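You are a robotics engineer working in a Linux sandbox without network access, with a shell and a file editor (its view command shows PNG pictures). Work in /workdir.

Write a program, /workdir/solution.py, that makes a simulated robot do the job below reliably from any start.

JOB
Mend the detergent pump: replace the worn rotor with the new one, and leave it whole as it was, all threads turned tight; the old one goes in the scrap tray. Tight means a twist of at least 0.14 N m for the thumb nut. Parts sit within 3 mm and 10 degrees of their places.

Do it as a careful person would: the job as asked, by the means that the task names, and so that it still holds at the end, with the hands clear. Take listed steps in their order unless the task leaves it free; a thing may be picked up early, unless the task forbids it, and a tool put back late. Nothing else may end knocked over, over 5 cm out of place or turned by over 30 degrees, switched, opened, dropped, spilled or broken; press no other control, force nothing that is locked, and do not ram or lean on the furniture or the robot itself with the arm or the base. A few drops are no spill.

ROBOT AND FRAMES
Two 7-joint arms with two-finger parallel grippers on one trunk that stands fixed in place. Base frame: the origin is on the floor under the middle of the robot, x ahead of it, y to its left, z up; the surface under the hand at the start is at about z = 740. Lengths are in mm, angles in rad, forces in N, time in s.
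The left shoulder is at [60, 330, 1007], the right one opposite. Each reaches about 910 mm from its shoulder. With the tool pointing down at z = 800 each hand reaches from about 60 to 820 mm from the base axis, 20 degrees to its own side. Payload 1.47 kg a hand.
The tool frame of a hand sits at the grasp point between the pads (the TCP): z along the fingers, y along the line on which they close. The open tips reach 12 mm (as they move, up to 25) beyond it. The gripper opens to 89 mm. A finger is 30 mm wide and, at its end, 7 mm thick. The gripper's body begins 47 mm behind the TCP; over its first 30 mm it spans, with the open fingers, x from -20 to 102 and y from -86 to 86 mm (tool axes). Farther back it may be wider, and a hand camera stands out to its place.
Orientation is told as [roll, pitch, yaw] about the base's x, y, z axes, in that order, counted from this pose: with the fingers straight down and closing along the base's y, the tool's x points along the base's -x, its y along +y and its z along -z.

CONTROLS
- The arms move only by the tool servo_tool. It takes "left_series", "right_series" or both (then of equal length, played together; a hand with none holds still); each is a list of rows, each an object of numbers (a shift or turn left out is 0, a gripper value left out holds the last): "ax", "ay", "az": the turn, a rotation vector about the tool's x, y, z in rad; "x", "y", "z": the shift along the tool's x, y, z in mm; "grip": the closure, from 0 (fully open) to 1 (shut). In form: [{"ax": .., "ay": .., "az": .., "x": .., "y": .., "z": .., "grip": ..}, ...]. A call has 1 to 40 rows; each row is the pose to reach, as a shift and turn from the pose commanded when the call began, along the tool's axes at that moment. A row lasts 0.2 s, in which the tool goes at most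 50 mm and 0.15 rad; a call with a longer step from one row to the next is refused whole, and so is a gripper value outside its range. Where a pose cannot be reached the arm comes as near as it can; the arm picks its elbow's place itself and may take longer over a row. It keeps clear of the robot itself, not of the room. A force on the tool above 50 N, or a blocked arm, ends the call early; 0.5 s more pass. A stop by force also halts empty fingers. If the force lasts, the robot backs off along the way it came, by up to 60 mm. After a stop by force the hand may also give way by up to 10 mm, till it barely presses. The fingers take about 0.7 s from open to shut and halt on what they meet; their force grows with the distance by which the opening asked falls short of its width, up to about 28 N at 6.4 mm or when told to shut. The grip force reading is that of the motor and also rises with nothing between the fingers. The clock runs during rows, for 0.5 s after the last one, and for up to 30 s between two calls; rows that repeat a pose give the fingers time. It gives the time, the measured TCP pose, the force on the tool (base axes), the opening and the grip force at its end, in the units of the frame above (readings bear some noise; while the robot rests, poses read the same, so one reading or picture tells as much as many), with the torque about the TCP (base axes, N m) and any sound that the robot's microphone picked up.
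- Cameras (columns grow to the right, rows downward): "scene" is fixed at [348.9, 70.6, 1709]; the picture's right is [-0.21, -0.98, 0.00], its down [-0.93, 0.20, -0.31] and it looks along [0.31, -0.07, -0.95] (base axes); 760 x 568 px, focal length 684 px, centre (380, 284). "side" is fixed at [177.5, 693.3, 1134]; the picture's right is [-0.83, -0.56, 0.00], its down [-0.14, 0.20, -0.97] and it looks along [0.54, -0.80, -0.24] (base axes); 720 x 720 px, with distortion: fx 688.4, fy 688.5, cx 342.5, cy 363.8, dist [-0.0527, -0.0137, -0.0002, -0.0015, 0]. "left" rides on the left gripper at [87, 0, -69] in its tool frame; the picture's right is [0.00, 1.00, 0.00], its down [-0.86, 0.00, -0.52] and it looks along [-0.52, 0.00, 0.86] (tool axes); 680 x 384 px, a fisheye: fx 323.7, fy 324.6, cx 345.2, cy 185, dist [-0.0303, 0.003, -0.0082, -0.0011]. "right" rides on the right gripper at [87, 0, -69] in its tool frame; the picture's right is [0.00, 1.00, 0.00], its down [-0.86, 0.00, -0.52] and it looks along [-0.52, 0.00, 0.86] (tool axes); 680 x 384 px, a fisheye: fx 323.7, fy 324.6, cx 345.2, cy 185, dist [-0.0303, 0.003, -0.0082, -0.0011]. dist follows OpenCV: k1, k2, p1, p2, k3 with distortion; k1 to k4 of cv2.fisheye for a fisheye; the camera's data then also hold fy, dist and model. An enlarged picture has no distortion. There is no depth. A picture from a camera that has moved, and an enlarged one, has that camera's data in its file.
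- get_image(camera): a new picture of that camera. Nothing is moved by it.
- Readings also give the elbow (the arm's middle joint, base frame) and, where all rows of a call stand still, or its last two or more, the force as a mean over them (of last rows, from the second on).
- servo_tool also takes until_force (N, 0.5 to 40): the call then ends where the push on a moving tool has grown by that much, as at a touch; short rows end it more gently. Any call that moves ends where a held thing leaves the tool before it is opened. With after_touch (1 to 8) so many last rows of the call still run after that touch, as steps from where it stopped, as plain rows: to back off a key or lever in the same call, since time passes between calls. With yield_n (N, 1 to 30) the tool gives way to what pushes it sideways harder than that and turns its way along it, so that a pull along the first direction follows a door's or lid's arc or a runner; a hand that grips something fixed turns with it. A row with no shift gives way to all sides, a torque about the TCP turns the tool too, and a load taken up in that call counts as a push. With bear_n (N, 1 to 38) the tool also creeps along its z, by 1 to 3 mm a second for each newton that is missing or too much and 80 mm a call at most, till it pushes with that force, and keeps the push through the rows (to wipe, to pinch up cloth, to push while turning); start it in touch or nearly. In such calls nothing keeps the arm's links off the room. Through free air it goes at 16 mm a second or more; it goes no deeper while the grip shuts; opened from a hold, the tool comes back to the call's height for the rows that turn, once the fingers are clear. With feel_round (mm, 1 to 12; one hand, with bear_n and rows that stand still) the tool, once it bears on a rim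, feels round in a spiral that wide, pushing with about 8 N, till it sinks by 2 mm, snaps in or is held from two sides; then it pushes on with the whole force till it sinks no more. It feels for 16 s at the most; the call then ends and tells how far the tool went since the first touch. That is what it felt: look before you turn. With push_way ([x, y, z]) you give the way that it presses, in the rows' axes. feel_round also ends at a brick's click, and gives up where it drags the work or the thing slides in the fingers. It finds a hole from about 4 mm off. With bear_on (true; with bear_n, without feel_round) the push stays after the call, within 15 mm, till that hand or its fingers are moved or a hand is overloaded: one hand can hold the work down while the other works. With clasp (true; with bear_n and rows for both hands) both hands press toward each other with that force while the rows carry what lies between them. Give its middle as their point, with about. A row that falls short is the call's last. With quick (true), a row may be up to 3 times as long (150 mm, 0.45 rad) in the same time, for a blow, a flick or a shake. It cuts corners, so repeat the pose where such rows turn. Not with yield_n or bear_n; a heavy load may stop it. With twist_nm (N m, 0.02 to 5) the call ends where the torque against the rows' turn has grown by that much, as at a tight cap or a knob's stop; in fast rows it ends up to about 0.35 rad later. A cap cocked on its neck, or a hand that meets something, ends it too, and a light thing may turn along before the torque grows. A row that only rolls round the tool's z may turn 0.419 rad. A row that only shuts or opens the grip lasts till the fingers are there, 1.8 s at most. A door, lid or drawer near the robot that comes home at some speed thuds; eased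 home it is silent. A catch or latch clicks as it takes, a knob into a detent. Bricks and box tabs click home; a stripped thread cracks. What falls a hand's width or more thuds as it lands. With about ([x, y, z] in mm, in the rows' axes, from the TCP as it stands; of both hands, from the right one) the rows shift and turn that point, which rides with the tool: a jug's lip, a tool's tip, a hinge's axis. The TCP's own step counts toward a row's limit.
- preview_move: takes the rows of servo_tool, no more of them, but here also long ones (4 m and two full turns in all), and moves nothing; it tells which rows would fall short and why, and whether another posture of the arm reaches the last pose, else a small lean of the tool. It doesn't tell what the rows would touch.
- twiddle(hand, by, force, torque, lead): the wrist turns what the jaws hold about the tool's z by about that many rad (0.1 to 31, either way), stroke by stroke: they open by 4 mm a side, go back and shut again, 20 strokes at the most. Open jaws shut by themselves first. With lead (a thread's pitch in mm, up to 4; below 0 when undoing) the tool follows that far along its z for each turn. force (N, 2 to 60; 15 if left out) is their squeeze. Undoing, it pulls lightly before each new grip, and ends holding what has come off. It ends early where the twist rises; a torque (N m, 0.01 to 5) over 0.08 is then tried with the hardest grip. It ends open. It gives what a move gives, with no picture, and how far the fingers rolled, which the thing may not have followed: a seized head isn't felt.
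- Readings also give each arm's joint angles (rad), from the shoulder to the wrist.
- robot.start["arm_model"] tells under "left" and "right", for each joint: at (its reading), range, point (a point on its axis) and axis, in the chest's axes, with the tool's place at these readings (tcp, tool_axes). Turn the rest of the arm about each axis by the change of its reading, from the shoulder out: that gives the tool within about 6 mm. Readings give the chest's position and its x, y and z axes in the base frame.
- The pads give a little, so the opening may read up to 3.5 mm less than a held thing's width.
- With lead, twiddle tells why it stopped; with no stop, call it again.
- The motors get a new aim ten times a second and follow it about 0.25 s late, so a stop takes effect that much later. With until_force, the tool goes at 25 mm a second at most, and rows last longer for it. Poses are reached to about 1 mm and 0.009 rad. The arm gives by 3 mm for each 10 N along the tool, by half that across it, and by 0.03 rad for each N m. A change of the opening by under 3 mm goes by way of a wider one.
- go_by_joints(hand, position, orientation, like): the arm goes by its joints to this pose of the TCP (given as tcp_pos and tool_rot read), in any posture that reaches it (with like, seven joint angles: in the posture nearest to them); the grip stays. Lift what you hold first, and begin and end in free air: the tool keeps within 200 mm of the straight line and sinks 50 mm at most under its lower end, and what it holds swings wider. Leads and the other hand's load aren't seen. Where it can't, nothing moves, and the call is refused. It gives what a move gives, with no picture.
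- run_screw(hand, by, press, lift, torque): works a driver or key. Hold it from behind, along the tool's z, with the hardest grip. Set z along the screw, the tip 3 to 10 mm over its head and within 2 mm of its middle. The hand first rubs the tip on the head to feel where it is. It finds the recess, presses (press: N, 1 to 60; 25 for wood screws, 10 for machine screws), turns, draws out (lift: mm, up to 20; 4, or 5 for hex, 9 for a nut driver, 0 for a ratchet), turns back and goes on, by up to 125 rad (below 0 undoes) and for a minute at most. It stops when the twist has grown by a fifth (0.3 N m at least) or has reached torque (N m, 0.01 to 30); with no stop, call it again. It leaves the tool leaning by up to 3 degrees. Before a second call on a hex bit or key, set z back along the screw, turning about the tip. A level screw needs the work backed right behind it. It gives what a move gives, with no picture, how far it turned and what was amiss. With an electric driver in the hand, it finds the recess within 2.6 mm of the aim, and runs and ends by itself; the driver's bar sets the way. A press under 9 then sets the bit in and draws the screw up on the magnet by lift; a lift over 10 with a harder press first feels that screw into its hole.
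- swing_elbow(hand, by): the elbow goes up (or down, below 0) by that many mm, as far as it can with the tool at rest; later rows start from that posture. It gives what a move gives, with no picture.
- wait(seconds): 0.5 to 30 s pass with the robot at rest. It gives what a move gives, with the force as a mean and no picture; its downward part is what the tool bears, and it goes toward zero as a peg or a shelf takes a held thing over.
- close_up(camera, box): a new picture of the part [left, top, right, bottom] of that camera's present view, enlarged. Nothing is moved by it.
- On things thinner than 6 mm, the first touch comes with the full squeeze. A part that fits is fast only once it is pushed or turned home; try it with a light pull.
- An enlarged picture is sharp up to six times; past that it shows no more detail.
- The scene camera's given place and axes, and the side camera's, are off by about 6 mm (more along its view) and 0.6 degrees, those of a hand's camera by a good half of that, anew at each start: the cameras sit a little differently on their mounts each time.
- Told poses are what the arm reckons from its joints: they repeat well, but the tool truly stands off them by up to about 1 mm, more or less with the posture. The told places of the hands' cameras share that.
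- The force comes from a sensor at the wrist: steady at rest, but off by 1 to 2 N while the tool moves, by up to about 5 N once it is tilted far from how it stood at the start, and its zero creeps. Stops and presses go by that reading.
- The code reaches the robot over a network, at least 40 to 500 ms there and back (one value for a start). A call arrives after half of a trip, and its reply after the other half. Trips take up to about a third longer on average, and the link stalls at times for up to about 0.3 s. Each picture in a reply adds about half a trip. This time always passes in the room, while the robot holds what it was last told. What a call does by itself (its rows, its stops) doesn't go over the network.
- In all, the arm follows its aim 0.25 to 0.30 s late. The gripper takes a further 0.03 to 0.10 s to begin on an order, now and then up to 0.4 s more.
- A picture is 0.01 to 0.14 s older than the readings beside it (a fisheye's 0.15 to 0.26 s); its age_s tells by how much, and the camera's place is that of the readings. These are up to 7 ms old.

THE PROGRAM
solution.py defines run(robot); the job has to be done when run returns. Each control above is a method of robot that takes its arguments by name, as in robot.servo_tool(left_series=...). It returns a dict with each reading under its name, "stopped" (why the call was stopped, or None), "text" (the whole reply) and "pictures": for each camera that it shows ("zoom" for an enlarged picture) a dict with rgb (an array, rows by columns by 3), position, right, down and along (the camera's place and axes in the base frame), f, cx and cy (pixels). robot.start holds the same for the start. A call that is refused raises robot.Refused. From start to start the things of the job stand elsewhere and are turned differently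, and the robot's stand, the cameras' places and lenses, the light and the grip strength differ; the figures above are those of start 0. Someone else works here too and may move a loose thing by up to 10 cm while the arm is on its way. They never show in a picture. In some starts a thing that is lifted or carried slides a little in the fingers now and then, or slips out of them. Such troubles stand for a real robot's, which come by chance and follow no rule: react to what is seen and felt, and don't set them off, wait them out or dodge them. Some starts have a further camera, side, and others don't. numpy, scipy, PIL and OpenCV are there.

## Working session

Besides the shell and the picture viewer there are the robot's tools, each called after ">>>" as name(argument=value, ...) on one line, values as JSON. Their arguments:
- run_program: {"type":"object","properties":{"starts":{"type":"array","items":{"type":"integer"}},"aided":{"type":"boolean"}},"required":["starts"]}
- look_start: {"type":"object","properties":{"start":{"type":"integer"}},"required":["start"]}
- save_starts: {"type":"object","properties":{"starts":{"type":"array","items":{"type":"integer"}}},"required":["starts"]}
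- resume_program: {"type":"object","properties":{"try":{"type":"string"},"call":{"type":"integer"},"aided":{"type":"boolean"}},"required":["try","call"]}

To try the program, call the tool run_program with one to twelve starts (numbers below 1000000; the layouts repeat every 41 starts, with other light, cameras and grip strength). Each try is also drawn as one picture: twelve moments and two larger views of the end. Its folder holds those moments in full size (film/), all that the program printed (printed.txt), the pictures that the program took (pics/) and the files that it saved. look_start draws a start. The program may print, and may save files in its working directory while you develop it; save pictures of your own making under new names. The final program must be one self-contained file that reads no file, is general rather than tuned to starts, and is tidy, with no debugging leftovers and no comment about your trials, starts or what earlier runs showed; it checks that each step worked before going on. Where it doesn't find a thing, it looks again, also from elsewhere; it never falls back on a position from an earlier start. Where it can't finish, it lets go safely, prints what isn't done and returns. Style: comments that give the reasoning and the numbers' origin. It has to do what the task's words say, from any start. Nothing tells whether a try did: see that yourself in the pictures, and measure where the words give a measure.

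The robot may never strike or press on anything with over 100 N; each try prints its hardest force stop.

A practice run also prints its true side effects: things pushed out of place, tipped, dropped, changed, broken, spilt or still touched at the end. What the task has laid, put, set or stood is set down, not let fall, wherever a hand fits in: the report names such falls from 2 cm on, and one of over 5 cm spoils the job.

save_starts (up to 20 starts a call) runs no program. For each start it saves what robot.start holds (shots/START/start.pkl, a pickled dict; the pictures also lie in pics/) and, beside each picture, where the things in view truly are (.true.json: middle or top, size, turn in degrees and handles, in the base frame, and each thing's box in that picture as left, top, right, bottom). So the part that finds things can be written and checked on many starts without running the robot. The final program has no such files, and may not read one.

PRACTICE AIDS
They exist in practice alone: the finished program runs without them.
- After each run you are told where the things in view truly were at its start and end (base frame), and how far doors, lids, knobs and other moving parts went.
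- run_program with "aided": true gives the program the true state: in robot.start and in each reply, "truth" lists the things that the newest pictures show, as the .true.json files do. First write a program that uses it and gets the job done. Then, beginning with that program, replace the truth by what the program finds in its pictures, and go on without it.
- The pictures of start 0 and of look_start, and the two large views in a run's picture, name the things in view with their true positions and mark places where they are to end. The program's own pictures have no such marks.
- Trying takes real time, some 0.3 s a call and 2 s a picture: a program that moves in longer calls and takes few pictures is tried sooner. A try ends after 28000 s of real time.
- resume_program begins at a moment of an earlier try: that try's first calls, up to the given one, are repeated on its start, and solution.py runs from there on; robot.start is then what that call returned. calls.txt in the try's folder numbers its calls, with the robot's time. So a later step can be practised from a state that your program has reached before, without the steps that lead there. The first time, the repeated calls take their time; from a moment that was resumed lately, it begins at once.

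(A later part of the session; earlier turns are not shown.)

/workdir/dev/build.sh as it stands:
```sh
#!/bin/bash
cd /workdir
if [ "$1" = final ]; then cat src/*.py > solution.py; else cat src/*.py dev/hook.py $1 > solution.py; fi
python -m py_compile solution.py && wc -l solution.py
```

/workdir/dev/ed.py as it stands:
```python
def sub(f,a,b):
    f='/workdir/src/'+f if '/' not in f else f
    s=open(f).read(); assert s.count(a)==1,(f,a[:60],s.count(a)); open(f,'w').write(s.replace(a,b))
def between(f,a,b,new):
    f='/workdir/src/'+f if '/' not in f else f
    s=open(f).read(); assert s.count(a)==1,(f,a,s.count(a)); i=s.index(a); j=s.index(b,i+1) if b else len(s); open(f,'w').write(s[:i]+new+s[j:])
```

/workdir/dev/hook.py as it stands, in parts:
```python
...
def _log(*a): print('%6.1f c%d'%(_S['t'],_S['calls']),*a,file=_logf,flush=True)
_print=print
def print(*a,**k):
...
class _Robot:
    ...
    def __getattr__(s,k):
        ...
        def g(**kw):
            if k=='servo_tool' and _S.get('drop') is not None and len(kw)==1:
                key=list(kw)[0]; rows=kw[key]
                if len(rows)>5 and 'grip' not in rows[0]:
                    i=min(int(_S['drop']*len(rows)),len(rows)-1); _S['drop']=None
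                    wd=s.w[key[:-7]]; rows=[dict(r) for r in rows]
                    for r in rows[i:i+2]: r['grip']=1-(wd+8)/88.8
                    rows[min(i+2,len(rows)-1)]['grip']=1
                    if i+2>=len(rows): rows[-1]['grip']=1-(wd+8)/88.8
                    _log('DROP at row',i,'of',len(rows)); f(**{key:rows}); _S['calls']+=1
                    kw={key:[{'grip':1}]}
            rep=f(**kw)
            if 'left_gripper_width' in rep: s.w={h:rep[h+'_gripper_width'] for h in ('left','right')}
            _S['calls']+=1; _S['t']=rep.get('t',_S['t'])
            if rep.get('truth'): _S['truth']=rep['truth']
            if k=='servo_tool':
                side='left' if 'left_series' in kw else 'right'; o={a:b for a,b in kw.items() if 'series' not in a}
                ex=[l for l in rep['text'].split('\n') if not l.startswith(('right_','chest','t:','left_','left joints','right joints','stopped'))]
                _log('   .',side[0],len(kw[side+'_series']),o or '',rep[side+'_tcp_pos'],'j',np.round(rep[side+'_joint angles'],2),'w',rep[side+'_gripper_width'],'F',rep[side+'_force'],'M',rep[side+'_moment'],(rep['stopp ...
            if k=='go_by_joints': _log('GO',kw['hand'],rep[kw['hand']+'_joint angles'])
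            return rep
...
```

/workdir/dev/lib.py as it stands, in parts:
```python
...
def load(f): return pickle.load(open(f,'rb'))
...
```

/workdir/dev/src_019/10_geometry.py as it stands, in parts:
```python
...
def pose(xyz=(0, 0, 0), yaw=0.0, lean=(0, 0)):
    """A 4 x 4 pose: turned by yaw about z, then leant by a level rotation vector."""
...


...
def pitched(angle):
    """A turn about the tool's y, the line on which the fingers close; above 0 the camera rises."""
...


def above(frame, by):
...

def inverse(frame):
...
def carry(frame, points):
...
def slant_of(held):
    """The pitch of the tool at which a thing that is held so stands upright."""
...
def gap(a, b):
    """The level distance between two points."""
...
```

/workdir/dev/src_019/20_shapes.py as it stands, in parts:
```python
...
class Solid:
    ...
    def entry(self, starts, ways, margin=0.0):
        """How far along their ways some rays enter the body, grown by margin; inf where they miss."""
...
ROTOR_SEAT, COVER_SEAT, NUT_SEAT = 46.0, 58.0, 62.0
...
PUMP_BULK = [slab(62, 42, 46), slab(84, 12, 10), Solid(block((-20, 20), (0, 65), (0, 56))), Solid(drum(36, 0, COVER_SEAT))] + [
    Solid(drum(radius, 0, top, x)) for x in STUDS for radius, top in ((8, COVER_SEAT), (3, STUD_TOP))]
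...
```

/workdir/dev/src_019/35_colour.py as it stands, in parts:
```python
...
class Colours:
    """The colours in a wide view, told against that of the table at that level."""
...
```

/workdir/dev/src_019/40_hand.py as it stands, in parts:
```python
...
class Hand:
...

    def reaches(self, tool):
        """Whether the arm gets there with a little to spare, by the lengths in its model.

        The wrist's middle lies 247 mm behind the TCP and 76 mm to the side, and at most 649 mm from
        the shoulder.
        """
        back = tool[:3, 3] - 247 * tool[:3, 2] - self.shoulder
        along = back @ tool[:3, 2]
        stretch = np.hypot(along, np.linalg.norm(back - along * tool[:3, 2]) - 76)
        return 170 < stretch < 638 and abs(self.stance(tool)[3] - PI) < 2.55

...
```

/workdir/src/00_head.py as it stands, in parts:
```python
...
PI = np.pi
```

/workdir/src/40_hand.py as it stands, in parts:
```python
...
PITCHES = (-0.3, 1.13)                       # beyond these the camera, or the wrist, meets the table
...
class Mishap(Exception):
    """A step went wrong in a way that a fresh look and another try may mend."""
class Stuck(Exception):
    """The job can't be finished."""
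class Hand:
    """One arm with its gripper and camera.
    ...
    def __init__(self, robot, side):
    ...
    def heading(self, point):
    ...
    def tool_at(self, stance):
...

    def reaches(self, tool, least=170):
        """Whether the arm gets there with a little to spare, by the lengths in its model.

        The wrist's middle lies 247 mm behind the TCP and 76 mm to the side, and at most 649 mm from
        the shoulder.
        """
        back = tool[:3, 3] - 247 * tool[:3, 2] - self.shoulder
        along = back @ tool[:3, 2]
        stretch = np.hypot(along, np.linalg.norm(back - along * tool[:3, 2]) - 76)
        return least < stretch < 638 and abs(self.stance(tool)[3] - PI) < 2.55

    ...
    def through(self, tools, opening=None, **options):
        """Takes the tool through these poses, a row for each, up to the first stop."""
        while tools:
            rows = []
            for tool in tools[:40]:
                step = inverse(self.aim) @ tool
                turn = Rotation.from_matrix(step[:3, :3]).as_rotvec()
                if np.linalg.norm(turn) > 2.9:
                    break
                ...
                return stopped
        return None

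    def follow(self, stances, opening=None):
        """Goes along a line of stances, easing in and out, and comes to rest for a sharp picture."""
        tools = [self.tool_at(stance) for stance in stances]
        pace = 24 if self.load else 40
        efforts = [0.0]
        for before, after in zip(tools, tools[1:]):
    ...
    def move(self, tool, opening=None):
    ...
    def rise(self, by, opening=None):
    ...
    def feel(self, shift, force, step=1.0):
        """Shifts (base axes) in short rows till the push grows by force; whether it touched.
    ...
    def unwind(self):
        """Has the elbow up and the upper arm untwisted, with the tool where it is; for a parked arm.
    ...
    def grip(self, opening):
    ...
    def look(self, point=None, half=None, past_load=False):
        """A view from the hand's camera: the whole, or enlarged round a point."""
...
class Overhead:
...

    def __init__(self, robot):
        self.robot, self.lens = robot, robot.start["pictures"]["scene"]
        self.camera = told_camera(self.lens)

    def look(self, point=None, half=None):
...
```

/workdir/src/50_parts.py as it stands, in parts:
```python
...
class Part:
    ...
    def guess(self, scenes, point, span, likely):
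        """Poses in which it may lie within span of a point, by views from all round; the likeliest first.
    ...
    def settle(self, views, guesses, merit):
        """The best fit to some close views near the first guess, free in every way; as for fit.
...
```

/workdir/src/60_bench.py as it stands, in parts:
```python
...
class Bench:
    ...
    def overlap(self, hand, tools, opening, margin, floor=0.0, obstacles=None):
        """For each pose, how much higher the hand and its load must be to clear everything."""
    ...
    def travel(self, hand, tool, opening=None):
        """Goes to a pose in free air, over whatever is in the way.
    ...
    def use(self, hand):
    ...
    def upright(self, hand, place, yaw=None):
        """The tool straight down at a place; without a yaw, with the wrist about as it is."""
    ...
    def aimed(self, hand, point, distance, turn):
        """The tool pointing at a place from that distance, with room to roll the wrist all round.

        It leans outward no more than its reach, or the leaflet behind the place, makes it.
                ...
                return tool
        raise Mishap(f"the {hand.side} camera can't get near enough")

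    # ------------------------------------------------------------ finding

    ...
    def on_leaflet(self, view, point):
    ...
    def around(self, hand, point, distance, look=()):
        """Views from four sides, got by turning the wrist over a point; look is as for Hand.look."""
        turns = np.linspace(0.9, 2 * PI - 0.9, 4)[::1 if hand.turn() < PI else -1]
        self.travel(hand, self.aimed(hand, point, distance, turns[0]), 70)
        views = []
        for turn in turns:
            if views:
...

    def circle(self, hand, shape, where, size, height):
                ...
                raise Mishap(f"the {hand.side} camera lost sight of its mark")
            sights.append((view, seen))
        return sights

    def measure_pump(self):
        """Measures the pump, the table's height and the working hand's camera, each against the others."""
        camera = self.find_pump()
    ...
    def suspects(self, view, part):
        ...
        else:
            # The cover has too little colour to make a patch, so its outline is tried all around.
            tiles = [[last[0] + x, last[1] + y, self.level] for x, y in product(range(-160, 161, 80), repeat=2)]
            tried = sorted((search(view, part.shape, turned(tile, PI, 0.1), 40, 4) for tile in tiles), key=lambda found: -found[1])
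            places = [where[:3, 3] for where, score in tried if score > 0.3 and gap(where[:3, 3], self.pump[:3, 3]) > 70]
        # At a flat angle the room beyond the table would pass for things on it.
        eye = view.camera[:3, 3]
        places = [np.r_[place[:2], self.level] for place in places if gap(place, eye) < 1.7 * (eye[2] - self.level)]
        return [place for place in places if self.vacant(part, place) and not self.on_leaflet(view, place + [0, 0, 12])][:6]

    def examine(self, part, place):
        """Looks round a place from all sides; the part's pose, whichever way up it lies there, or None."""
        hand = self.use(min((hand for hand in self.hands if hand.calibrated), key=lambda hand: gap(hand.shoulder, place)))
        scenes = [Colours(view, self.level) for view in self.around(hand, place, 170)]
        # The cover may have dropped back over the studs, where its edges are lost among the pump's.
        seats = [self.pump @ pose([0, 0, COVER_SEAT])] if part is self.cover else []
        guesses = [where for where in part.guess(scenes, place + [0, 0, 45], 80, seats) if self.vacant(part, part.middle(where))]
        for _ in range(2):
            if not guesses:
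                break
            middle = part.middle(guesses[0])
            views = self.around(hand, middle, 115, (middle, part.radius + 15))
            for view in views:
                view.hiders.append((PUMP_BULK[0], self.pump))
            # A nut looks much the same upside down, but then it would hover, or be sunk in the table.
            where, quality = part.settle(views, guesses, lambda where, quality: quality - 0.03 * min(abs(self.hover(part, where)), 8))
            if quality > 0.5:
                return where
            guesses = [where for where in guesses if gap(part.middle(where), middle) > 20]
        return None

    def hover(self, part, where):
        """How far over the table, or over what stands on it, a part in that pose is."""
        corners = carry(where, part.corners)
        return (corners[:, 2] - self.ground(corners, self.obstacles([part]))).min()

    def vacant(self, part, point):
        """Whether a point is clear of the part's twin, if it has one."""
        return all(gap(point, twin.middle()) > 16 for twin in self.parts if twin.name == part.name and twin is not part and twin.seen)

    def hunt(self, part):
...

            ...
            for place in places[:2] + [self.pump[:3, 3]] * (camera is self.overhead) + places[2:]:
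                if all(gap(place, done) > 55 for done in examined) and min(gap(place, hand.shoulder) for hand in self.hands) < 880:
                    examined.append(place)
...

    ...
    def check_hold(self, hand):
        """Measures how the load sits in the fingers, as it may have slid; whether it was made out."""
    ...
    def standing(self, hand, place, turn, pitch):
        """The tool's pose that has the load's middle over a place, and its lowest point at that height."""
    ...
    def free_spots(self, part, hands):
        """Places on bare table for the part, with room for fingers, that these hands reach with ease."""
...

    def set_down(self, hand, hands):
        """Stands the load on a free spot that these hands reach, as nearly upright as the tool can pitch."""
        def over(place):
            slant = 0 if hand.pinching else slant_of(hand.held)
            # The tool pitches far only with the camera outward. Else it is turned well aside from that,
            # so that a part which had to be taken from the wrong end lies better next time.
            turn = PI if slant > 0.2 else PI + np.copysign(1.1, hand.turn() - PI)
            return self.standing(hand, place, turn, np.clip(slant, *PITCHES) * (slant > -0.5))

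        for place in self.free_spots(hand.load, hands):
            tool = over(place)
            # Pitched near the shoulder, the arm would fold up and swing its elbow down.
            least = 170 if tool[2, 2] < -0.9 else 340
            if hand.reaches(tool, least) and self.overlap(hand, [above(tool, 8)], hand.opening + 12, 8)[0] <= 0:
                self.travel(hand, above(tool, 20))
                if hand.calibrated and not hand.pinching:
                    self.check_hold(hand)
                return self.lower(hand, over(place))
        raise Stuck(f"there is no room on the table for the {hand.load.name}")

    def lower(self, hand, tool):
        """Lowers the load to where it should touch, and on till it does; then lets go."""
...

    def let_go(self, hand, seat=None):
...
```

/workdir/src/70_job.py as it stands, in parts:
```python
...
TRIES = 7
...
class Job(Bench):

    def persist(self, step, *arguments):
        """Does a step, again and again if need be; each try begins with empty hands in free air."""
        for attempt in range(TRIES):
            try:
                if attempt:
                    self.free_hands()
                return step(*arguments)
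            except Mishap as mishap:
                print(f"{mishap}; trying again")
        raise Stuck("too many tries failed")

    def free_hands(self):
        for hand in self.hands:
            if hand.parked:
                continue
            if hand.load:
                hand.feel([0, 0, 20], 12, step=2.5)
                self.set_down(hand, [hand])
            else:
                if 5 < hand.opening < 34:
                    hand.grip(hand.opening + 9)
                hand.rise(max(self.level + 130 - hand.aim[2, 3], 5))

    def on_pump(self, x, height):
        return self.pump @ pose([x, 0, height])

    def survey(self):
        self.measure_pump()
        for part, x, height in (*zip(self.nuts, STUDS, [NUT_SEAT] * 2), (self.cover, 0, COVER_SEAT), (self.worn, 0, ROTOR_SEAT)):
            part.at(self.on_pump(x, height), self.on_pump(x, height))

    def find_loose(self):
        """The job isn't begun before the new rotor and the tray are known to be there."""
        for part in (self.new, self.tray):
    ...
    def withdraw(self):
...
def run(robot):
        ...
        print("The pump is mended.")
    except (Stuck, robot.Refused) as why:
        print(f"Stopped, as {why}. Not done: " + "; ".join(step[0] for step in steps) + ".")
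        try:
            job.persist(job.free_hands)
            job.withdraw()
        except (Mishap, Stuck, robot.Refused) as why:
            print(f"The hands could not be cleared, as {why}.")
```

```bash
cd /workdir && cat > dev/x4.py <<'E'
import time
def run(robot):
    j=Job(robot); h=j.hands[0]
    def pv(tool,extra=()):
        line=h.line(tool,24); tools=[h.tool_at(s) for s in line[1:]]+list(extra)
        rows=[]
        for t in tools:
            step=inverse(h.aim)@t; rv=Rotation.from_matrix(step[:3,:3]).as_rotvec()
            rows.append({k:float(v) for k,v in zip(("x","y","z","ax","ay","az"),np.r_[step[:3,3],rv])})
        t0=time.time(); r=robot.preview_move(left_series=rows); return r,time.time()-t0
    first=True
    for place in ([470,-20],[590,430],[560,200],[480,100],[450,450]):
        for turn in (PI-1.5,PI-1.0,PI-0.5,PI,PI+0.5,PI+1.0,PI+1.5):
            tool=h.tool_at(np.r_[place,768,turn,0,0])@pitched(1.13)
            r,dt=pv(above(tool,20),[above(tool,10),tool])
            if first: _print({k:v for k,v in r.items() if k!='pictures'}); first=False
            _print(place,'%.1f'%(turn-PI),h.reaches(tool),'%.1fs'%dt,r['text'][:230].replace('\n',' | '))
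E
dev/build.sh dev/x4.py
```

```text
1807 solution.py
```

>>> resume_program(try="021_start94", call=319, aided=true)

```text
start 94: the program crashed; ended at 697 s after 0 calls; force stops 0; side effects: dp nut0 is still touched; picture: runs/022_start94/film.png
truly, at the start (base frame, mm): new rotor middle [696.0, 316.0, 753.0], turned 73.0 degrees; pump cover middle [570.0, 260.0, 809.0], turned -90.0 degrees; thumb nut middle [570.0, 308.0, 810.0], turned -90.0 degrees; thumb nut middle [570.0, 212.0, 810.0], turned -90.0 degrees; worn rotor middle [570.0, 260.0, 799.0], turned -90.0 degrees; scrap tray top [607.0, 8.0, 744.0], turned 23.0 degrees; scrap tray middle [607.0, 8.0, 754.0], turned 23.0 degrees
truly, at the end (base frame, mm): new rotor middle [570.0, 260.0, 799.0], turned 90.0 degrees; pump cover middle [570.0, 260.0, 809.0], turned -90.0 degrees; thumb nut middle [399.0, 299.0, 753.0], turned -64.0 degrees; thumb nut middle [596.0, 435.0, 748.0], turned -57.0 degrees; worn rotor middle [608.0, 9.0, 756.0], turned -119.0 degrees; scrap tray top [607.0, 8.0, 744.0], turned 23.0 degrees; scrap tray middle [607.0, 8.0, 754.0], turned 23.0 degrees
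Traceback (most recent call last):
  File "solution.py", line 1793, in run
    j=Job(robot); h=j.hands[0]
  File "solution.py", line 849, in __init__
    self.hands = [Hand(robot, "left"), Hand(robot, "right")]
                  ~~~~^^^^^^^^^^^^^^^
  File "solution.py", line 506, in __init__
    self.lens = robot.start["pictures"][side]
                ~~~~~~~~~~~~~~~~~~~~~~~^^^^^^
KeyError: 'left'
```

```bash
cd /workdir && sed -i 's/    j=Job(robot); h=j.hands\[0\]/    robot.start["pictures"]={k:robot.get_image(camera=k)["pictures"][k] for k in ("left","right","scene")}\n    j=Job(robot); h=j.hands[0]/' dev/x4.py && dev/build.sh dev/x4.py
```

```text
1808 solution.py
```

>>> resume_program(try="021_start94", call=319, aided=true)

```text
start 94: the program ran to its end; ended at 706 s after 38 calls; force stops 0; side effects: dp nut0 is still touched; picture: runs/023_start94/film.png
truly, at the start (base frame, mm): new rotor middle [696.0, 316.0, 753.0], turned 73.0 degrees; pump cover middle [570.0, 260.0, 809.0], turned -90.0 degrees; thumb nut middle [570.0, 308.0, 810.0], turned -90.0 degrees; thumb nut middle [570.0, 212.0, 810.0], turned -90.0 degrees; worn rotor middle [570.0, 260.0, 799.0], turned -90.0 degrees; scrap tray top [607.0, 8.0, 744.0], turned 23.0 degrees; scrap tray middle [607.0, 8.0, 754.0], turned 23.0 degrees
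truly, at the end (base frame, mm): new rotor middle [570.0, 260.0, 799.0], turned 90.0 degrees; pump cover middle [570.0, 260.0, 809.0], turned -90.0 degrees; thumb nut middle [399.0, 300.0, 752.0], turned -64.0 degrees; thumb nut middle [596.0, 435.0, 748.0], turned -57.0 degrees; worn rotor middle [608.0, 9.0, 756.0], turned -119.0 degrees; scrap tray top [607.0, 8.0, 744.0], turned 23.0 degrees; scrap tray middle [607.0, 8.0, 754.0], turned 23.0 degrees
p_z': [744.0, 760.0]}, {'name': 'thumb nut', 'centre': [596.0, 435.0, 748.0], 'size': [22.0, 22.0, 16.0], 'yaw': -57.0, 'tilt': 0, 'foot_top_z': [740.0, 756.0]}, {'name': 'worn rotor', 'centre': [608.0, 9.0, 756.0], 'size': [47.0, 16.0, 25.0], 'yaw': -119.0, 'tilt': 0, 'foot_top_z': [744.0, 769.0]}, {'name': 'scrap tray', 'top': [607.0, 8.0, 744.0], 'size': [114.0, 94.0], 'yaw': 23.0}, {'name': 'scrap tray', 'centre': [607.0, 8.0, 754.0], 'size': [120.0, 100.0, 28.0], 'yaw': 23.0, 'tilt': 0, 'foot_top_z': [740.0, 768.0]}]}
[470, -20] -1.5 True 0.6s every row is in reach
[470, -20] -1.0 True 0.3s every row is in reach
[470, -20] -0.5 True 0.3s every row is in reach
[470, -20] 0.0 True 0.8s every row is in reach
[470, -20] 0.5 True 0.5s every row is in reach
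[470, -20] 1.0 True 0.3s every row is in reach
[470, -20] 1.5 True 0.3s every row is in reach
[590, 430] -1.5 True 0.3s every row is in reach
[590, 430] -1.0 True 0.3s every row is in reach
[590, 430] -0.5 True 0.3s every row is in reach
[590, 430] 0.0 True 0.7s every row is in reach
[590, 430] 0.5 True 0.3s every row is in reach
[590, 430] 1.0 True 0.3s every row is in reach
[590, 430] 1.5 True 1.8s left hand would fall short: row 23, 24, 25 (row 23: joint 7 at its end (1 is at the shoulder); short by 1.0 mm and 0.82 rad; another posture of the arm reaches the last pose)
[560, 200] -1.5 True 0.3s every row is in reach
[560, 200] -1.0 True 0.3s every row is in reach
[560, 200] -0.5 True 0.4s every row is in reach
[560, 200] 0.0 True 0.4s every row is in reach
[560, 200] 0.5 True 0.4s every row is in reach
[560, 200] 1.0 True 0.3s every row is in reach
[560, 200] 1.5 True 0.3s every row is in reach
[480, 100] -1.5 True 0.3s every row is in reach
[480, 100] -1.0 True 0.4s every row is in reach
[480, 100] -0.5 True 0.4s every row is in reach
[480, 100] 0.0 True 0.5s every row is in reach
[480, 100] 0.5 True 0.4s every row is in reach
[480, 100] 1.0 True 0.5s every row is in reach
[480, 100] 1.5 True 0.5s every row is in reach
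[450, 450] -1.5 True 0.5s every row is in reach
[450, 450] -1.0 True 0.4s every row is in reach
[450, 450] -0.5 True 0.6s every row is in reach
[450, 450] 0.0 True 1.0s every row is in reach
[450, 450] 0.5 True 0.5s every row is in reach
[450, 450] 1.0 True 0.5s every row is in reach
[450, 450] 1.5 True 1.8s left hand would fall short: row 22, 23, 24, 25 (row 22: joint 7 at its end (1 is at the shoulder); short by 1.0 mm and 0.506 rad; another posture of the arm reaches the last pose)
```

```bash
cd /workdir && cat > dev/x4.py <<'E'
def run(robot):
    robot.start["pictures"]={k:robot.get_image(camera=k)["pictures"][k] for k in ("left","right","scene")}
    j=Job(robot); h=j.hands[0]; L=[]
    rd=h.read
    def read(r): rd(r); L.append(r)
    h.read=read
    h.rise(100)
    for place in ([470,-20],[600,430],[560,150],[420,200],[680,300]):
        for turn in (-1.3,-0.8,0.8,1.3):
            h.move(j.upright(h,[480,250,880],h.heading([480,250])+PI+0.5*np.sign(np.sin(7*turn+place[0])))); h.unwind()
            tool=h.tool_at(np.r_[place,850,PI+turn,0,0])@pitched(1.13)
            back = tool[:3, 3] - 247 * tool[:3, 2] - h.shoulder
            try: h.move(above(tool,20)); h.move(tool); ok='ok'
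            except Mishap: ok='SHORT'
            _print(place,turn,h.reaches(tool),int(np.linalg.norm(back)),ok,np.round(L[-1]['left_joint angles'],2),np.round(L[-1]['left_elbow']))
            try: h.move(j.upright(h,[480,250,880]))
            except Mishap: _print('  back short')
E
dev/build.sh dev/x4.py
```

```text
1807 solution.py
```

>>> resume_program(try="021_start94", call=319, aided=true)

```text
start 94: the program ran to its end; ended at 962 s after 104 calls; force stops 0; side effects: dp nut0 is still touched; picture: runs/024_start94/film.png
truly, at the start (base frame, mm): new rotor middle [696.0, 316.0, 753.0], turned 73.0 degrees; pump cover middle [570.0, 260.0, 809.0], turned -90.0 degrees; thumb nut middle [570.0, 308.0, 810.0], turned -90.0 degrees; thumb nut middle [570.0, 212.0, 810.0], turned -90.0 degrees; worn rotor middle [570.0, 260.0, 799.0], turned -90.0 degrees; scrap tray top [607.0, 8.0, 744.0], turned 23.0 degrees; scrap tray middle [607.0, 8.0, 754.0], turned 23.0 degrees
truly, at the end (base frame, mm): new rotor middle [570.0, 260.0, 799.0], turned 90.0 degrees; pump cover middle [570.0, 260.0, 809.0], turned -90.0 degrees; thumb nut middle [476.0, 241.0, 872.0], turned 87.0 degrees; thumb nut middle [596.0, 435.0, 748.0], turned -57.0 degrees; worn rotor middle [608.0, 9.0, 756.0], turned -119.0 degrees; scrap tray top [607.0, 8.0, 744.0], turned 23.0 degrees; scrap tray middle [607.0, 8.0, 754.0], turned 23.0 degrees; leaflet middle [909.0, 330.0, 873.0], turned -100.0 degrees
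[470, -20] -1.3 True 527 ok [ 0.02  0.58  0.35  1.93  1.07  1.15 -2.4 ] [ 261.  308. 1225.]
[470, -20] -0.8 True 418 ok [ 0.17  0.34  0.27  2.27  1.71  0.87 -2.56] [ 202.  292. 1266.]
[470, -20] 0.8 True 418 ok [ 0.4   0.4   0.64  2.28 -1.84  1.15  2.51] [ 190.  241. 1260.]
[470, -20] 1.3 True 527 ok [ 0.68  0.62  0.49  1.9  -1.39  1.51  2.49] [ 206.  181. 1219.]
[600, 430] -1.3 True 536 ok [-0.59  0.58  0.04  1.87  1.19  1.28 -2.42] [ 231.  442. 1223.]
[600, 430] -0.8 True 427 ok [-0.26  0.36 -0.22  2.24  1.78  1.   -2.52] [ 204.  380. 1263.]
[600, 430] 0.8 True 427 ok [ 0.15  0.36 -0.06  2.24 -1.74  0.92  2.55] [ 210.  310. 1263.]
[600, 430] 1.3 True 536 ok [ 0.34  0.58 -0.17  1.88 -1.14  1.23  2.41] [ 256.  270. 1223.]
[560, 150] -1.3 True 520 ok [-0.22  0.55  0.2   1.95  1.12  1.22 -2.43] [ 254.  363. 1231.]
[560, 150] -0.8 True 411 ok [-0.06  0.32  0.11  2.29  1.74  0.93 -2.56] [ 202.  332. 1269.]
[560, 150] 0.8 True 411 ok [ 0.35  0.33  0.31  2.3  -1.78  1.04  2.54] [ 189.  266. 1267.]
[560, 150] 1.3 True 520 ok [ 0.58  0.55  0.18  1.94 -1.27  1.36  2.48] [ 218.  214. 1231.]
[420, 200] -1.3 True 391 ok [-0.08  0.22 -0.12  2.43  1.14  1.33 -2.66] [ 174.  345. 1281.]
[420, 200] -0.8 True 282 ok [ 0.23 -0.02 -0.36  2.76  1.65  1.04 -2.69] [ 106.  338. 1301.]
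[420, 200] 0.8 True 282 ok [-0.66 -0.22  1.48  2.76 -1.58  0.84  2.7 ] [  44.  252. 1294.]
[420, 200] 1.3 True 391 ok [ 0.21  0.29  0.7   2.42 -1.23  1.46  2.71] [ 172.  272. 1276.]
[680, 300] -1.3 True 602 ok [-0.55  0.8   0.35  1.58  1.    1.16 -2.24] [ 278.  441. 1177.]
[680, 300] -0.8 True 494 ok [-0.46  0.55  0.31  1.98  1.64  0.78 -2.45] [ 241.  402. 1232.]
[680, 300] 0.8 True 494 ok [ 0.24  0.52  0.04  1.98 -1.72  0.92  2.42] [ 245.  281. 1235.]
[680, 300] 1.3 True 602 ok [ 0.52  0.78 -0.19  1.58 -1.09  1.23  2.26] [ 274.  217. 1180.]
```

```bash
cd /workdir && grep -v ' fit ' runs/021_start92/log.txt | tail -42 | cut -c1-210
```

```text
 654.9 c240    . l 6  [129.7, 67.1, 873.9] j [ 2.66 -1.55 -1.13  2.72 -1.15  1.73 -1.27] w 70.1 F [0.2, -0.4, -0.1] M [0.05, 0.0, 0.0]  
 657.6 c242    . l 6  [129.8, 66.8, 873.8] j [ 2.53 -1.32 -1.11  2.74 -1.04  1.51  0.12] w 70.1 F [0.0, -0.2, -0.1] M [0.03, -0.03, 0.01]  
 660.4 c244    . l 6  [130.1, 66.9, 874.1] j [ 2.36 -1.04 -1.02  2.77 -0.88  1.26  1.47] w 70.1 F [0.2, -0.2, -0.1] M [0.03, 0.0, 0.01]  
 663.1 c246    . l 6  [129.6, 67.2, 873.5] j [ 2.12 -0.8  -0.82  2.81 -0.65  1.06  2.76] w 70.1 F [0.1, -0.3, 0.0] M [0.04, -0.01, 0.0]  
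 663.1 c247 EXAM e022 cover [179.42  75.83 739.3 ] False False
 691.2 c248    . l 7  [174.7, 168.3, 909.6] j [ 1.68 -1.26 -0.63  2.92 -0.61  1.44  2.84] w 70.1 F [0.2, -0.2, 0.1] M [0.01, -0.02, 0.01]  
 694.0 c250    . l 6  [174.9, 168.5, 909.2] j [ 2.   -1.53 -0.81  2.88 -0.82  1.71  1.6 ] w 70.1 F [0.1, -0.1, -0.2] M [0.02, -0.03, 0.0]  
 696.7 c252    . l 6  [175.2, 168.3, 909.3] j [ 2.19 -1.73 -0.85  2.85 -0.91  1.91  0.26] w 70.1 F [0.2, -0.1, -0.1] M [0.02, -0.01, 0.0]  
 699.5 c254    . l 6  [175.5, 168.2, 909.7] j [ 2.21 -1.74 -0.85  2.84 -0.92  1.92 -1.22] w 70.1 F [0.1, -0.1, -0.1] M [0.02, -0.02, 0.0]  
 699.5 c255 MISHAP the left camera can't get near enough [('new rotor', [481.0, -71.0, 753.0], -6.0, 0), ('pump cover', [492.0, 156.0, 760.0], -92.0, 14), ('thumb nut', [459.0, 212.0, 749.0], -128.0, 14), ('thu
 699.5 c255 PRINT the left camera can't get near enough; trying again
 705.4 c256    . l 4  [175.5, 168.2, 914.3] j [ 2.21 -1.72 -0.84  2.83 -0.9   1.92 -1.22] w 70.1 F [0.2, -0.2, -0.3] M [0.03, 0.0, 0.0]  
 707.7 c257    . l 7  [312.0, 168.0, 929.2] j [ 2.15 -1.64 -0.98  2.53 -1.11  1.95 -1.2 ] w 89.0 F [0.2, -0.2, -0.1] M [0.04, 0.0, 0.0]  
 717.5 c259    . l 7  [187.0, 124.3, 909.0] j [ 2.37 -1.63 -0.95  2.74 -1.01  1.86 -1.23] w 70.1 F [0.3, -0.2, -0.2] M [0.03, 0.01, 0.0]  
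 720.3 c261    . l 6  [187.4, 123.7, 909.0] j [ 2.15 -1.35 -0.91  2.77 -0.89  1.59  0.09] w 70.1 F [0.2, -0.1, -0.1] M [0.02, -0.01, 0.0]  
 723.1 c263    . l 6  [187.3, 123.7, 909.1] j [ 1.88 -1.08 -0.77  2.81 -0.68  1.34  1.37] w 70.1 F [0.1, -0.2, -0.2] M [0.04, -0.03, 0.0]  
 725.8 c265    . l 6  [187.4, 123.4, 909.4] j [ 1.56 -0.89 -0.51  2.84 -0.43  1.17  2.62] w 70.1 F [0.1, -0.1, -0.1] M [0.02, -0.02, 0.01]  
 725.8 c266 MISHAP the left camera can't get near enough [('new rotor', [481.0, -71.0, 753.0], -6.0, 0), ('pump cover', [492.0, 156.0, 760.0], -92.0, 14), ('thumb nut', [459.0, 212.0, 749.0], -128.0, 14), ('thu
 725.8 c266 PRINT the left camera can't get near enough; trying again
 731.6 c267    . l 4  [187.1, 123.3, 913.8] j [ 1.56 -0.9  -0.5   2.83 -0.42  1.18  2.62] w 70.1 F [0.1, -0.4, -0.4] M [0.06, -0.01, 0.0]  
 734.0 c268    . l 7  [312.6, 168.4, 928.5] j [ 1.36 -0.74 -0.71  2.64 -0.5   1.16  2.68] w 89.0 F [-0.1, -0.1, -0.6] M [0.03, -0.05, 0.0]  
 734.0 c269 MISHAP the left camera can't get near enough [('new rotor', [481.0, -71.0, 753.0], -6.0, 0), ('pump cover', [492.0, 156.0, 760.0], -92.0, 14), ('thumb nut', [459.0, 212.0, 749.0], -128.0, 14), ('thu
 734.0 c269 PRINT the left camera can't get near enough; trying again
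 742.9 c270    . l 4  [312.3, 168.1, 934.3] j [ 1.35 -0.74 -0.7   2.63 -0.49  1.17  2.68] w 89.0 F [0.0, -0.3, -0.2] M [0.04, -0.02, -0.01]  
 744.6 c271    . l 4  [312.5, 167.9, 929.2] j [ 1.35 -0.74 -0.71  2.64 -0.49  1.16  2.67] w 89.0 F [0.0, -0.3, -0.1] M [0.05, -0.03, 0.0]  
 755.2 c273    . l 11  [515.3, -40.9, 908.4] j [ 1.35  0.61 -0.87  1.6   0.5   1.17  1.94] w 70.1 F [0.3, -0.2, -0.2] M [0.04, 0.02, 0.0]  
 758.0 c275    . l 6  [515.5, -40.7, 908.4] j [ 1.18  0.52 -0.61  1.61  0.32  1.12  0.55] w 70.1 F [0.3, -0.2, 0.0] M [0.04, 0.01, 0.0]  
 760.7 c277    . l 6  [515.0, -39.9, 909.0] j [ 0.98  0.46 -0.36  1.62  0.18  1.09 -0.86] w 70.1 F [0.0, -0.2, 0.0] M [0.04, -0.02, 0.0]  
 763.4 c279    . l 6  [515.2, -40.3, 909.2] j [ 0.8   0.44 -0.14  1.62  0.06  1.08 -2.28] w 70.1 F [0.2, -0.4, -0.2] M [0.06, 0.0, 0.0]  
 770.0 c281    . l 6  [601.5, -51.2, 877.0] j [ 0.7   0.76 -0.13  1.21  0.1   1.18 -2.29] w 70.1 F [0.2, -0.2, -0.2] M [0.03, 0.0, 0.0]  
 772.9 c283    . l 6  [601.9, -51.3, 877.2] j [ 0.85  0.8  -0.39  1.19  0.3   1.21 -0.9 ] w 70.1 F [0.3, -0.3, -0.3] M [0.05, 0.02, 0.0]  
 775.5 c285    . l 6  [601.6, -51.2, 877.1] j [ 1.    0.86 -0.65  1.18  0.51  1.26  0.5 ] w 70.1 F [0.3, -0.2, -0.1] M [0.04, 0.01, 0.0]  
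 778.4 c287    . l 6  [601.4, -51.9, 877.1] j [ 1.11  0.95 -0.88  1.17  0.71  1.32  1.92] w 70.1 F [0.1, -0.2, -0.1] M [0.03, -0.01, -0.01]  
 795.0 c289    . l 6  [604.5, 34.4, 850.7] j [ 1.14  0.85 -0.92  1.48  0.71  1.17  1.84] w 70.1 F [0.3, -0.3, -0.3] M [0.06, 0.02, 0.0]  
 797.7 c291    . l 6  [604.6, 33.5, 850.2] j [ 1.01  0.75 -0.7   1.49  0.51  1.1   0.46] w 70.1 F [0.2, -0.3, -0.1] M [0.06, 0.0, 0.0]  
 800.5 c293    . l 6  [604.4, 33.4, 850.3] j [ 0.82  0.66 -0.42  1.5   0.29  1.04 -0.92] w 70.1 F [0.4, -0.4, -0.1] M [0.08, 0.03, 0.0]  
 803.3 c295    . l 6  [604.0, 33.5, 850.5] j [ 0.62  0.62 -0.16  1.51  0.1   1.01 -2.3 ] w 70.1 F [0.2, -0.5, -0.1] M [0.09, 0.01, 0.0]  
 803.3 c296 EXAM e027 cover [515.42 -40.17 739.3 ] False False
 803.3 c296 STEP free_hands []
 819.2 c297    . l 4  [603.8, 33.8, 869.1] j [ 0.62  0.6  -0.15  1.49  0.1   1.05 -2.3 ] w 70.1 F [0.3, -0.6, 0.0] M [0.09, 0.03, 0.0]  
 823.7 c298    . l 17  [319.6, 480.0, 990.3] j [ 0.07 -0.7  -0.48  2.5  -0.31  1.29 -1.94] w 70.1 F [0.3, -0.4, 0.2] M [0.07, 0.02, 0.0]  
 825.5 c299 GO left [-0.52, -0.609, -0.003, 2.519, 0.0, 1.234, -2.246]
```

```bash
cd /workdir && cp -r src dev/src_021 && python - <<'E'
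exec(open('dev/ed.py').read())
sub('40_hand.py','def reaches(self, tool, least=170):','def reaches(self, tool):')
sub('40_hand.py','return least < stretch < 638','return 170 < stretch < 638')
between('60_bench.py','    def set_down(self, hand, hands):','    def lower(','''    def set_down(self, hand, hands):
        """Stands the load on a free spot that these hands reach, as nearly upright as the tool can pitch."""
        def over(place, turn):
            slant = 0 if hand.pinching else slant_of(hand.held)
            return self.standing(hand, place, turn, np.clip(slant, *PITCHES) * (slant > -0.5))

        # The tool is turned well aside from the shoulder's line. Pitched along it, the wrist would
        # pass through its straight posture; and what was taken from the wrong end lies better so.
        aside = np.copysign(1.15, hand.turn() - PI)
        for place, turn in product(self.free_spots(hand.load, hands), (PI + aside, PI - aside)):
            tool = over(place, turn)
            if hand.reaches(tool) and self.overlap(hand, [above(tool, 8)], hand.opening + 12, 8)[0] <= 0:
                self.travel(hand, above(tool, 20))
                if hand.calibrated and not hand.pinching:
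                    self.check_hold(hand)
                return self.lower(hand, over(place, turn))
        raise Mishap(f"there is no room on the table for the {hand.load.name}")

''')
sub('60_bench.py','''        raise Mishap(f"the {hand.side} camera can't get near enough")

''','''        return None

    def in_range(self, place):
        """Whether a place is ahead of the trunk, where the table begins, and not beyond both arms."""
        return place[0] > 280 and min(gap(place, hand.shoulder) for hand in self.hands) < 880

''')
sub('60_bench.py','''"""The tool pointing at a place from that distance, with room to roll the wrist all round.
''','''"""The tool pointing at a place from that distance, with room to roll the wrist all round, or None.
''')
sub('60_bench.py','''        """Views from four sides, got by turning the wrist over a point; look is as for Hand.look."""
        turns = np.linspace(0.9, 2 * PI - 0.9, 4)[::1 if hand.turn() < PI else -1]
        self.travel(hand, self.aimed(hand, point, distance, turns[0]), 70)
        views = []
''','''        """Views from four sides, got by turning the wrist over a point, if the hand gets there.

        look is as for Hand.look.
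        """
        turns = np.linspace(0.9, 2 * PI - 0.9, 4)[::1 if hand.turn() < PI else -1]
        tool, views = self.aimed(hand, point, distance, turns[0]), []
        if tool is None:
            return views
        self.travel(hand, tool, 70)
''')
sub('60_bench.py','''            sights.append((view, seen))
        return sights
''','''            sights.append((view, seen))
        if not sights:
            raise Mishap(f"the {hand.side} camera can't get near enough to its mark")
        return sights
''')
sub('60_bench.py','''            # The cover has too little colour to make a patch, so its outline is tried all around.
''','''            # The cover has too little colour to make a patch, so its outline is tried all around.
            # That misses it where it lies askew; but it doesn't roll, so it is most likely where it fell.
''')
sub('60_bench.py','''gap(where[:3, 3], self.pump[:3, 3]) > 70]
''','''gap(where[:3, 3], self.pump[:3, 3]) > 70]
            places = [last] * part.fallen + places
''')
sub('60_bench.py','''        return [place for place in places if self.vacant(part, place) and not self.on_leaflet(view, place + [0, 0, 12])][:6]
''','''        places = [place for place in places if place[0] > 280 and self.vacant(part, place)]
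        return [place for place in places if not self.on_leaflet(view, place + [0, 0, 12])][:6]
''')
between('60_bench.py','    def examine(self, part, place):','    def hover(','''    def examine(self, part, place):
        """Looks round a place from all sides; the part's pose, whichever way up it lies there, or None."""
        def possible(where):
            middle = part.middle(where)
            in_body = PUMP_BULK[0].entry(carry(inverse(self.pump), middle), np.array([0, 0, 1.0]), -3) == 0
            return self.in_range(middle) and self.vacant(part, middle) and not in_body

        def merit(where, quality):
            # A nut looks much the same upside down, but then it would hover, or be sunk in the table.
            return quality - 0.03 * min(abs(self.hover(part, where)), 8)

        hand = min((hand for hand in self.hands if hand.calibrated), key=lambda hand: gap(hand.shoulder, place))
        scenes = [Colours(view, self.level) for view in self.around(self.use(hand), place, 170)]
        # The cover may have dropped back over the studs, where its edges are lost among the pump's.
        seats = [self.pump @ pose([0, 0, COVER_SEAT])] if part is self.cover else []
        guesses = list(filter(possible, part.guess(scenes, place + [0, 0, 45], 80, seats))) if scenes else []
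        for _ in range(2):
            if not guesses:
                break
            middle = part.middle(guesses[0])
            views = self.around(hand, middle, 115, (middle, part.radius + 15))
            for view in views:
                view.hiders.append((PUMP_BULK[0], self.pump))
            where, quality = part.settle(views, guesses, merit) if views else (None, 0)
            if quality > 0.5 and possible(where):
                return where
            guesses = [where for where in guesses if gap(part.middle(where), middle) > 20]
        return None

''')
sub('60_bench.py','''if all(gap(place, done) > 55 for done in examined) and min(gap(place, hand.shoulder) for hand in self.hands) < 880:''','''if self.in_range(place) and all(gap(place, done) > 55 for done in examined):''')
between('70_job.py','    def persist(self','    def on_pump(','''    def persist(self, step, *arguments):
        """Does a step, again and again if need be; each try begins with empty hands in free air."""
        for attempt in range(TRIES):
            try:
                if attempt:
                    self.free_hands()
                return step(*arguments)
            except (Mishap, self.robot.Refused) as mishap:
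                print(f"{mishap}; trying again")
        raise Stuck("too many tries failed")

    def free_hands(self):
        for hand in self.hands:
            if hand.load:
                self.unload(hand)
            elif not hand.parked:
                if 5 < hand.opening < 34:
                    hand.grip(hand.opening + 9)
                hand.rise(max(self.level + 130 - hand.aim[2, 3], 5))

    def unload(self, hand):
        """Puts the load on a free spot; failing that, down on whatever lies below it."""
        hand.feel([0, 0, 20], 12, step=2.5)
        try:
            self.set_down(hand, [hand])
        except (Mishap, self.robot.Refused):
            if hand.load:
                hand.feel([0, 0, self.level - hand.aim[2, 3]], 3, step=2)
                hand.pinching = True
                self.let_go(hand)
            raise

''')
sub('60_bench.py','''    def __init__(self, robot):
        self.hands =''','''    def __init__(self, robot):
        self.robot = robot
        self.hands =''')
sub('70_job.py','except (Stuck, robot.Refused) as why:\n        print(f"Stopped','except Stuck as why:\n        print(f"Stopped')
sub('70_job.py','''            job.persist(job.free_hands)
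            job.withdraw()
        except (Mishap, Stuck, robot.Refused) as why:''','''            job.persist(job.free_hands)
            job.persist(job.withdraw)
        except Stuck as why:''')
# the induced drop ends the call, as a natural one does, in most runs
sub('/workdir/dev/hook.py','''                    _log('DROP at row',i,'of',len(rows)); f(''','''                    if i%3: rows=rows[:i+3]
                    _log('DROP at row',i,'of',len(rows)); f(''')
E
grep -n "product(self.free_spots" src/60_bench.py; dev/build.sh dev/x3.py
```

```text
556:        for place, turn in product(self.free_spots(hand.load, hands), (PI + aside, PI - aside)):
1843 solution.py
```

```bash
cd /workdir && python - <<'E'
exec(open('dev/ed.py').read())
between('60_bench.py','        for place, turn in product(self.free_spots','        raise Mishap(f"there is no room','''        for place in self.free_spots(hand.load, hands):
            for turn in (PI + aside, PI - aside):
                tool = over(place, turn)
                if hand.reaches(tool) and self.overlap(hand, [above(tool, 8)], hand.opening + 12, 8)[0] <= 0:
                    self.travel(hand, above(tool, 20))
                    if hand.calibrated and not hand.pinching:
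                        self.check_hold(hand)
                    return self.lower(hand, over(place, turn))
''')
E
dev/build.sh dev/x3.py
```

```text
1844 solution.py
```

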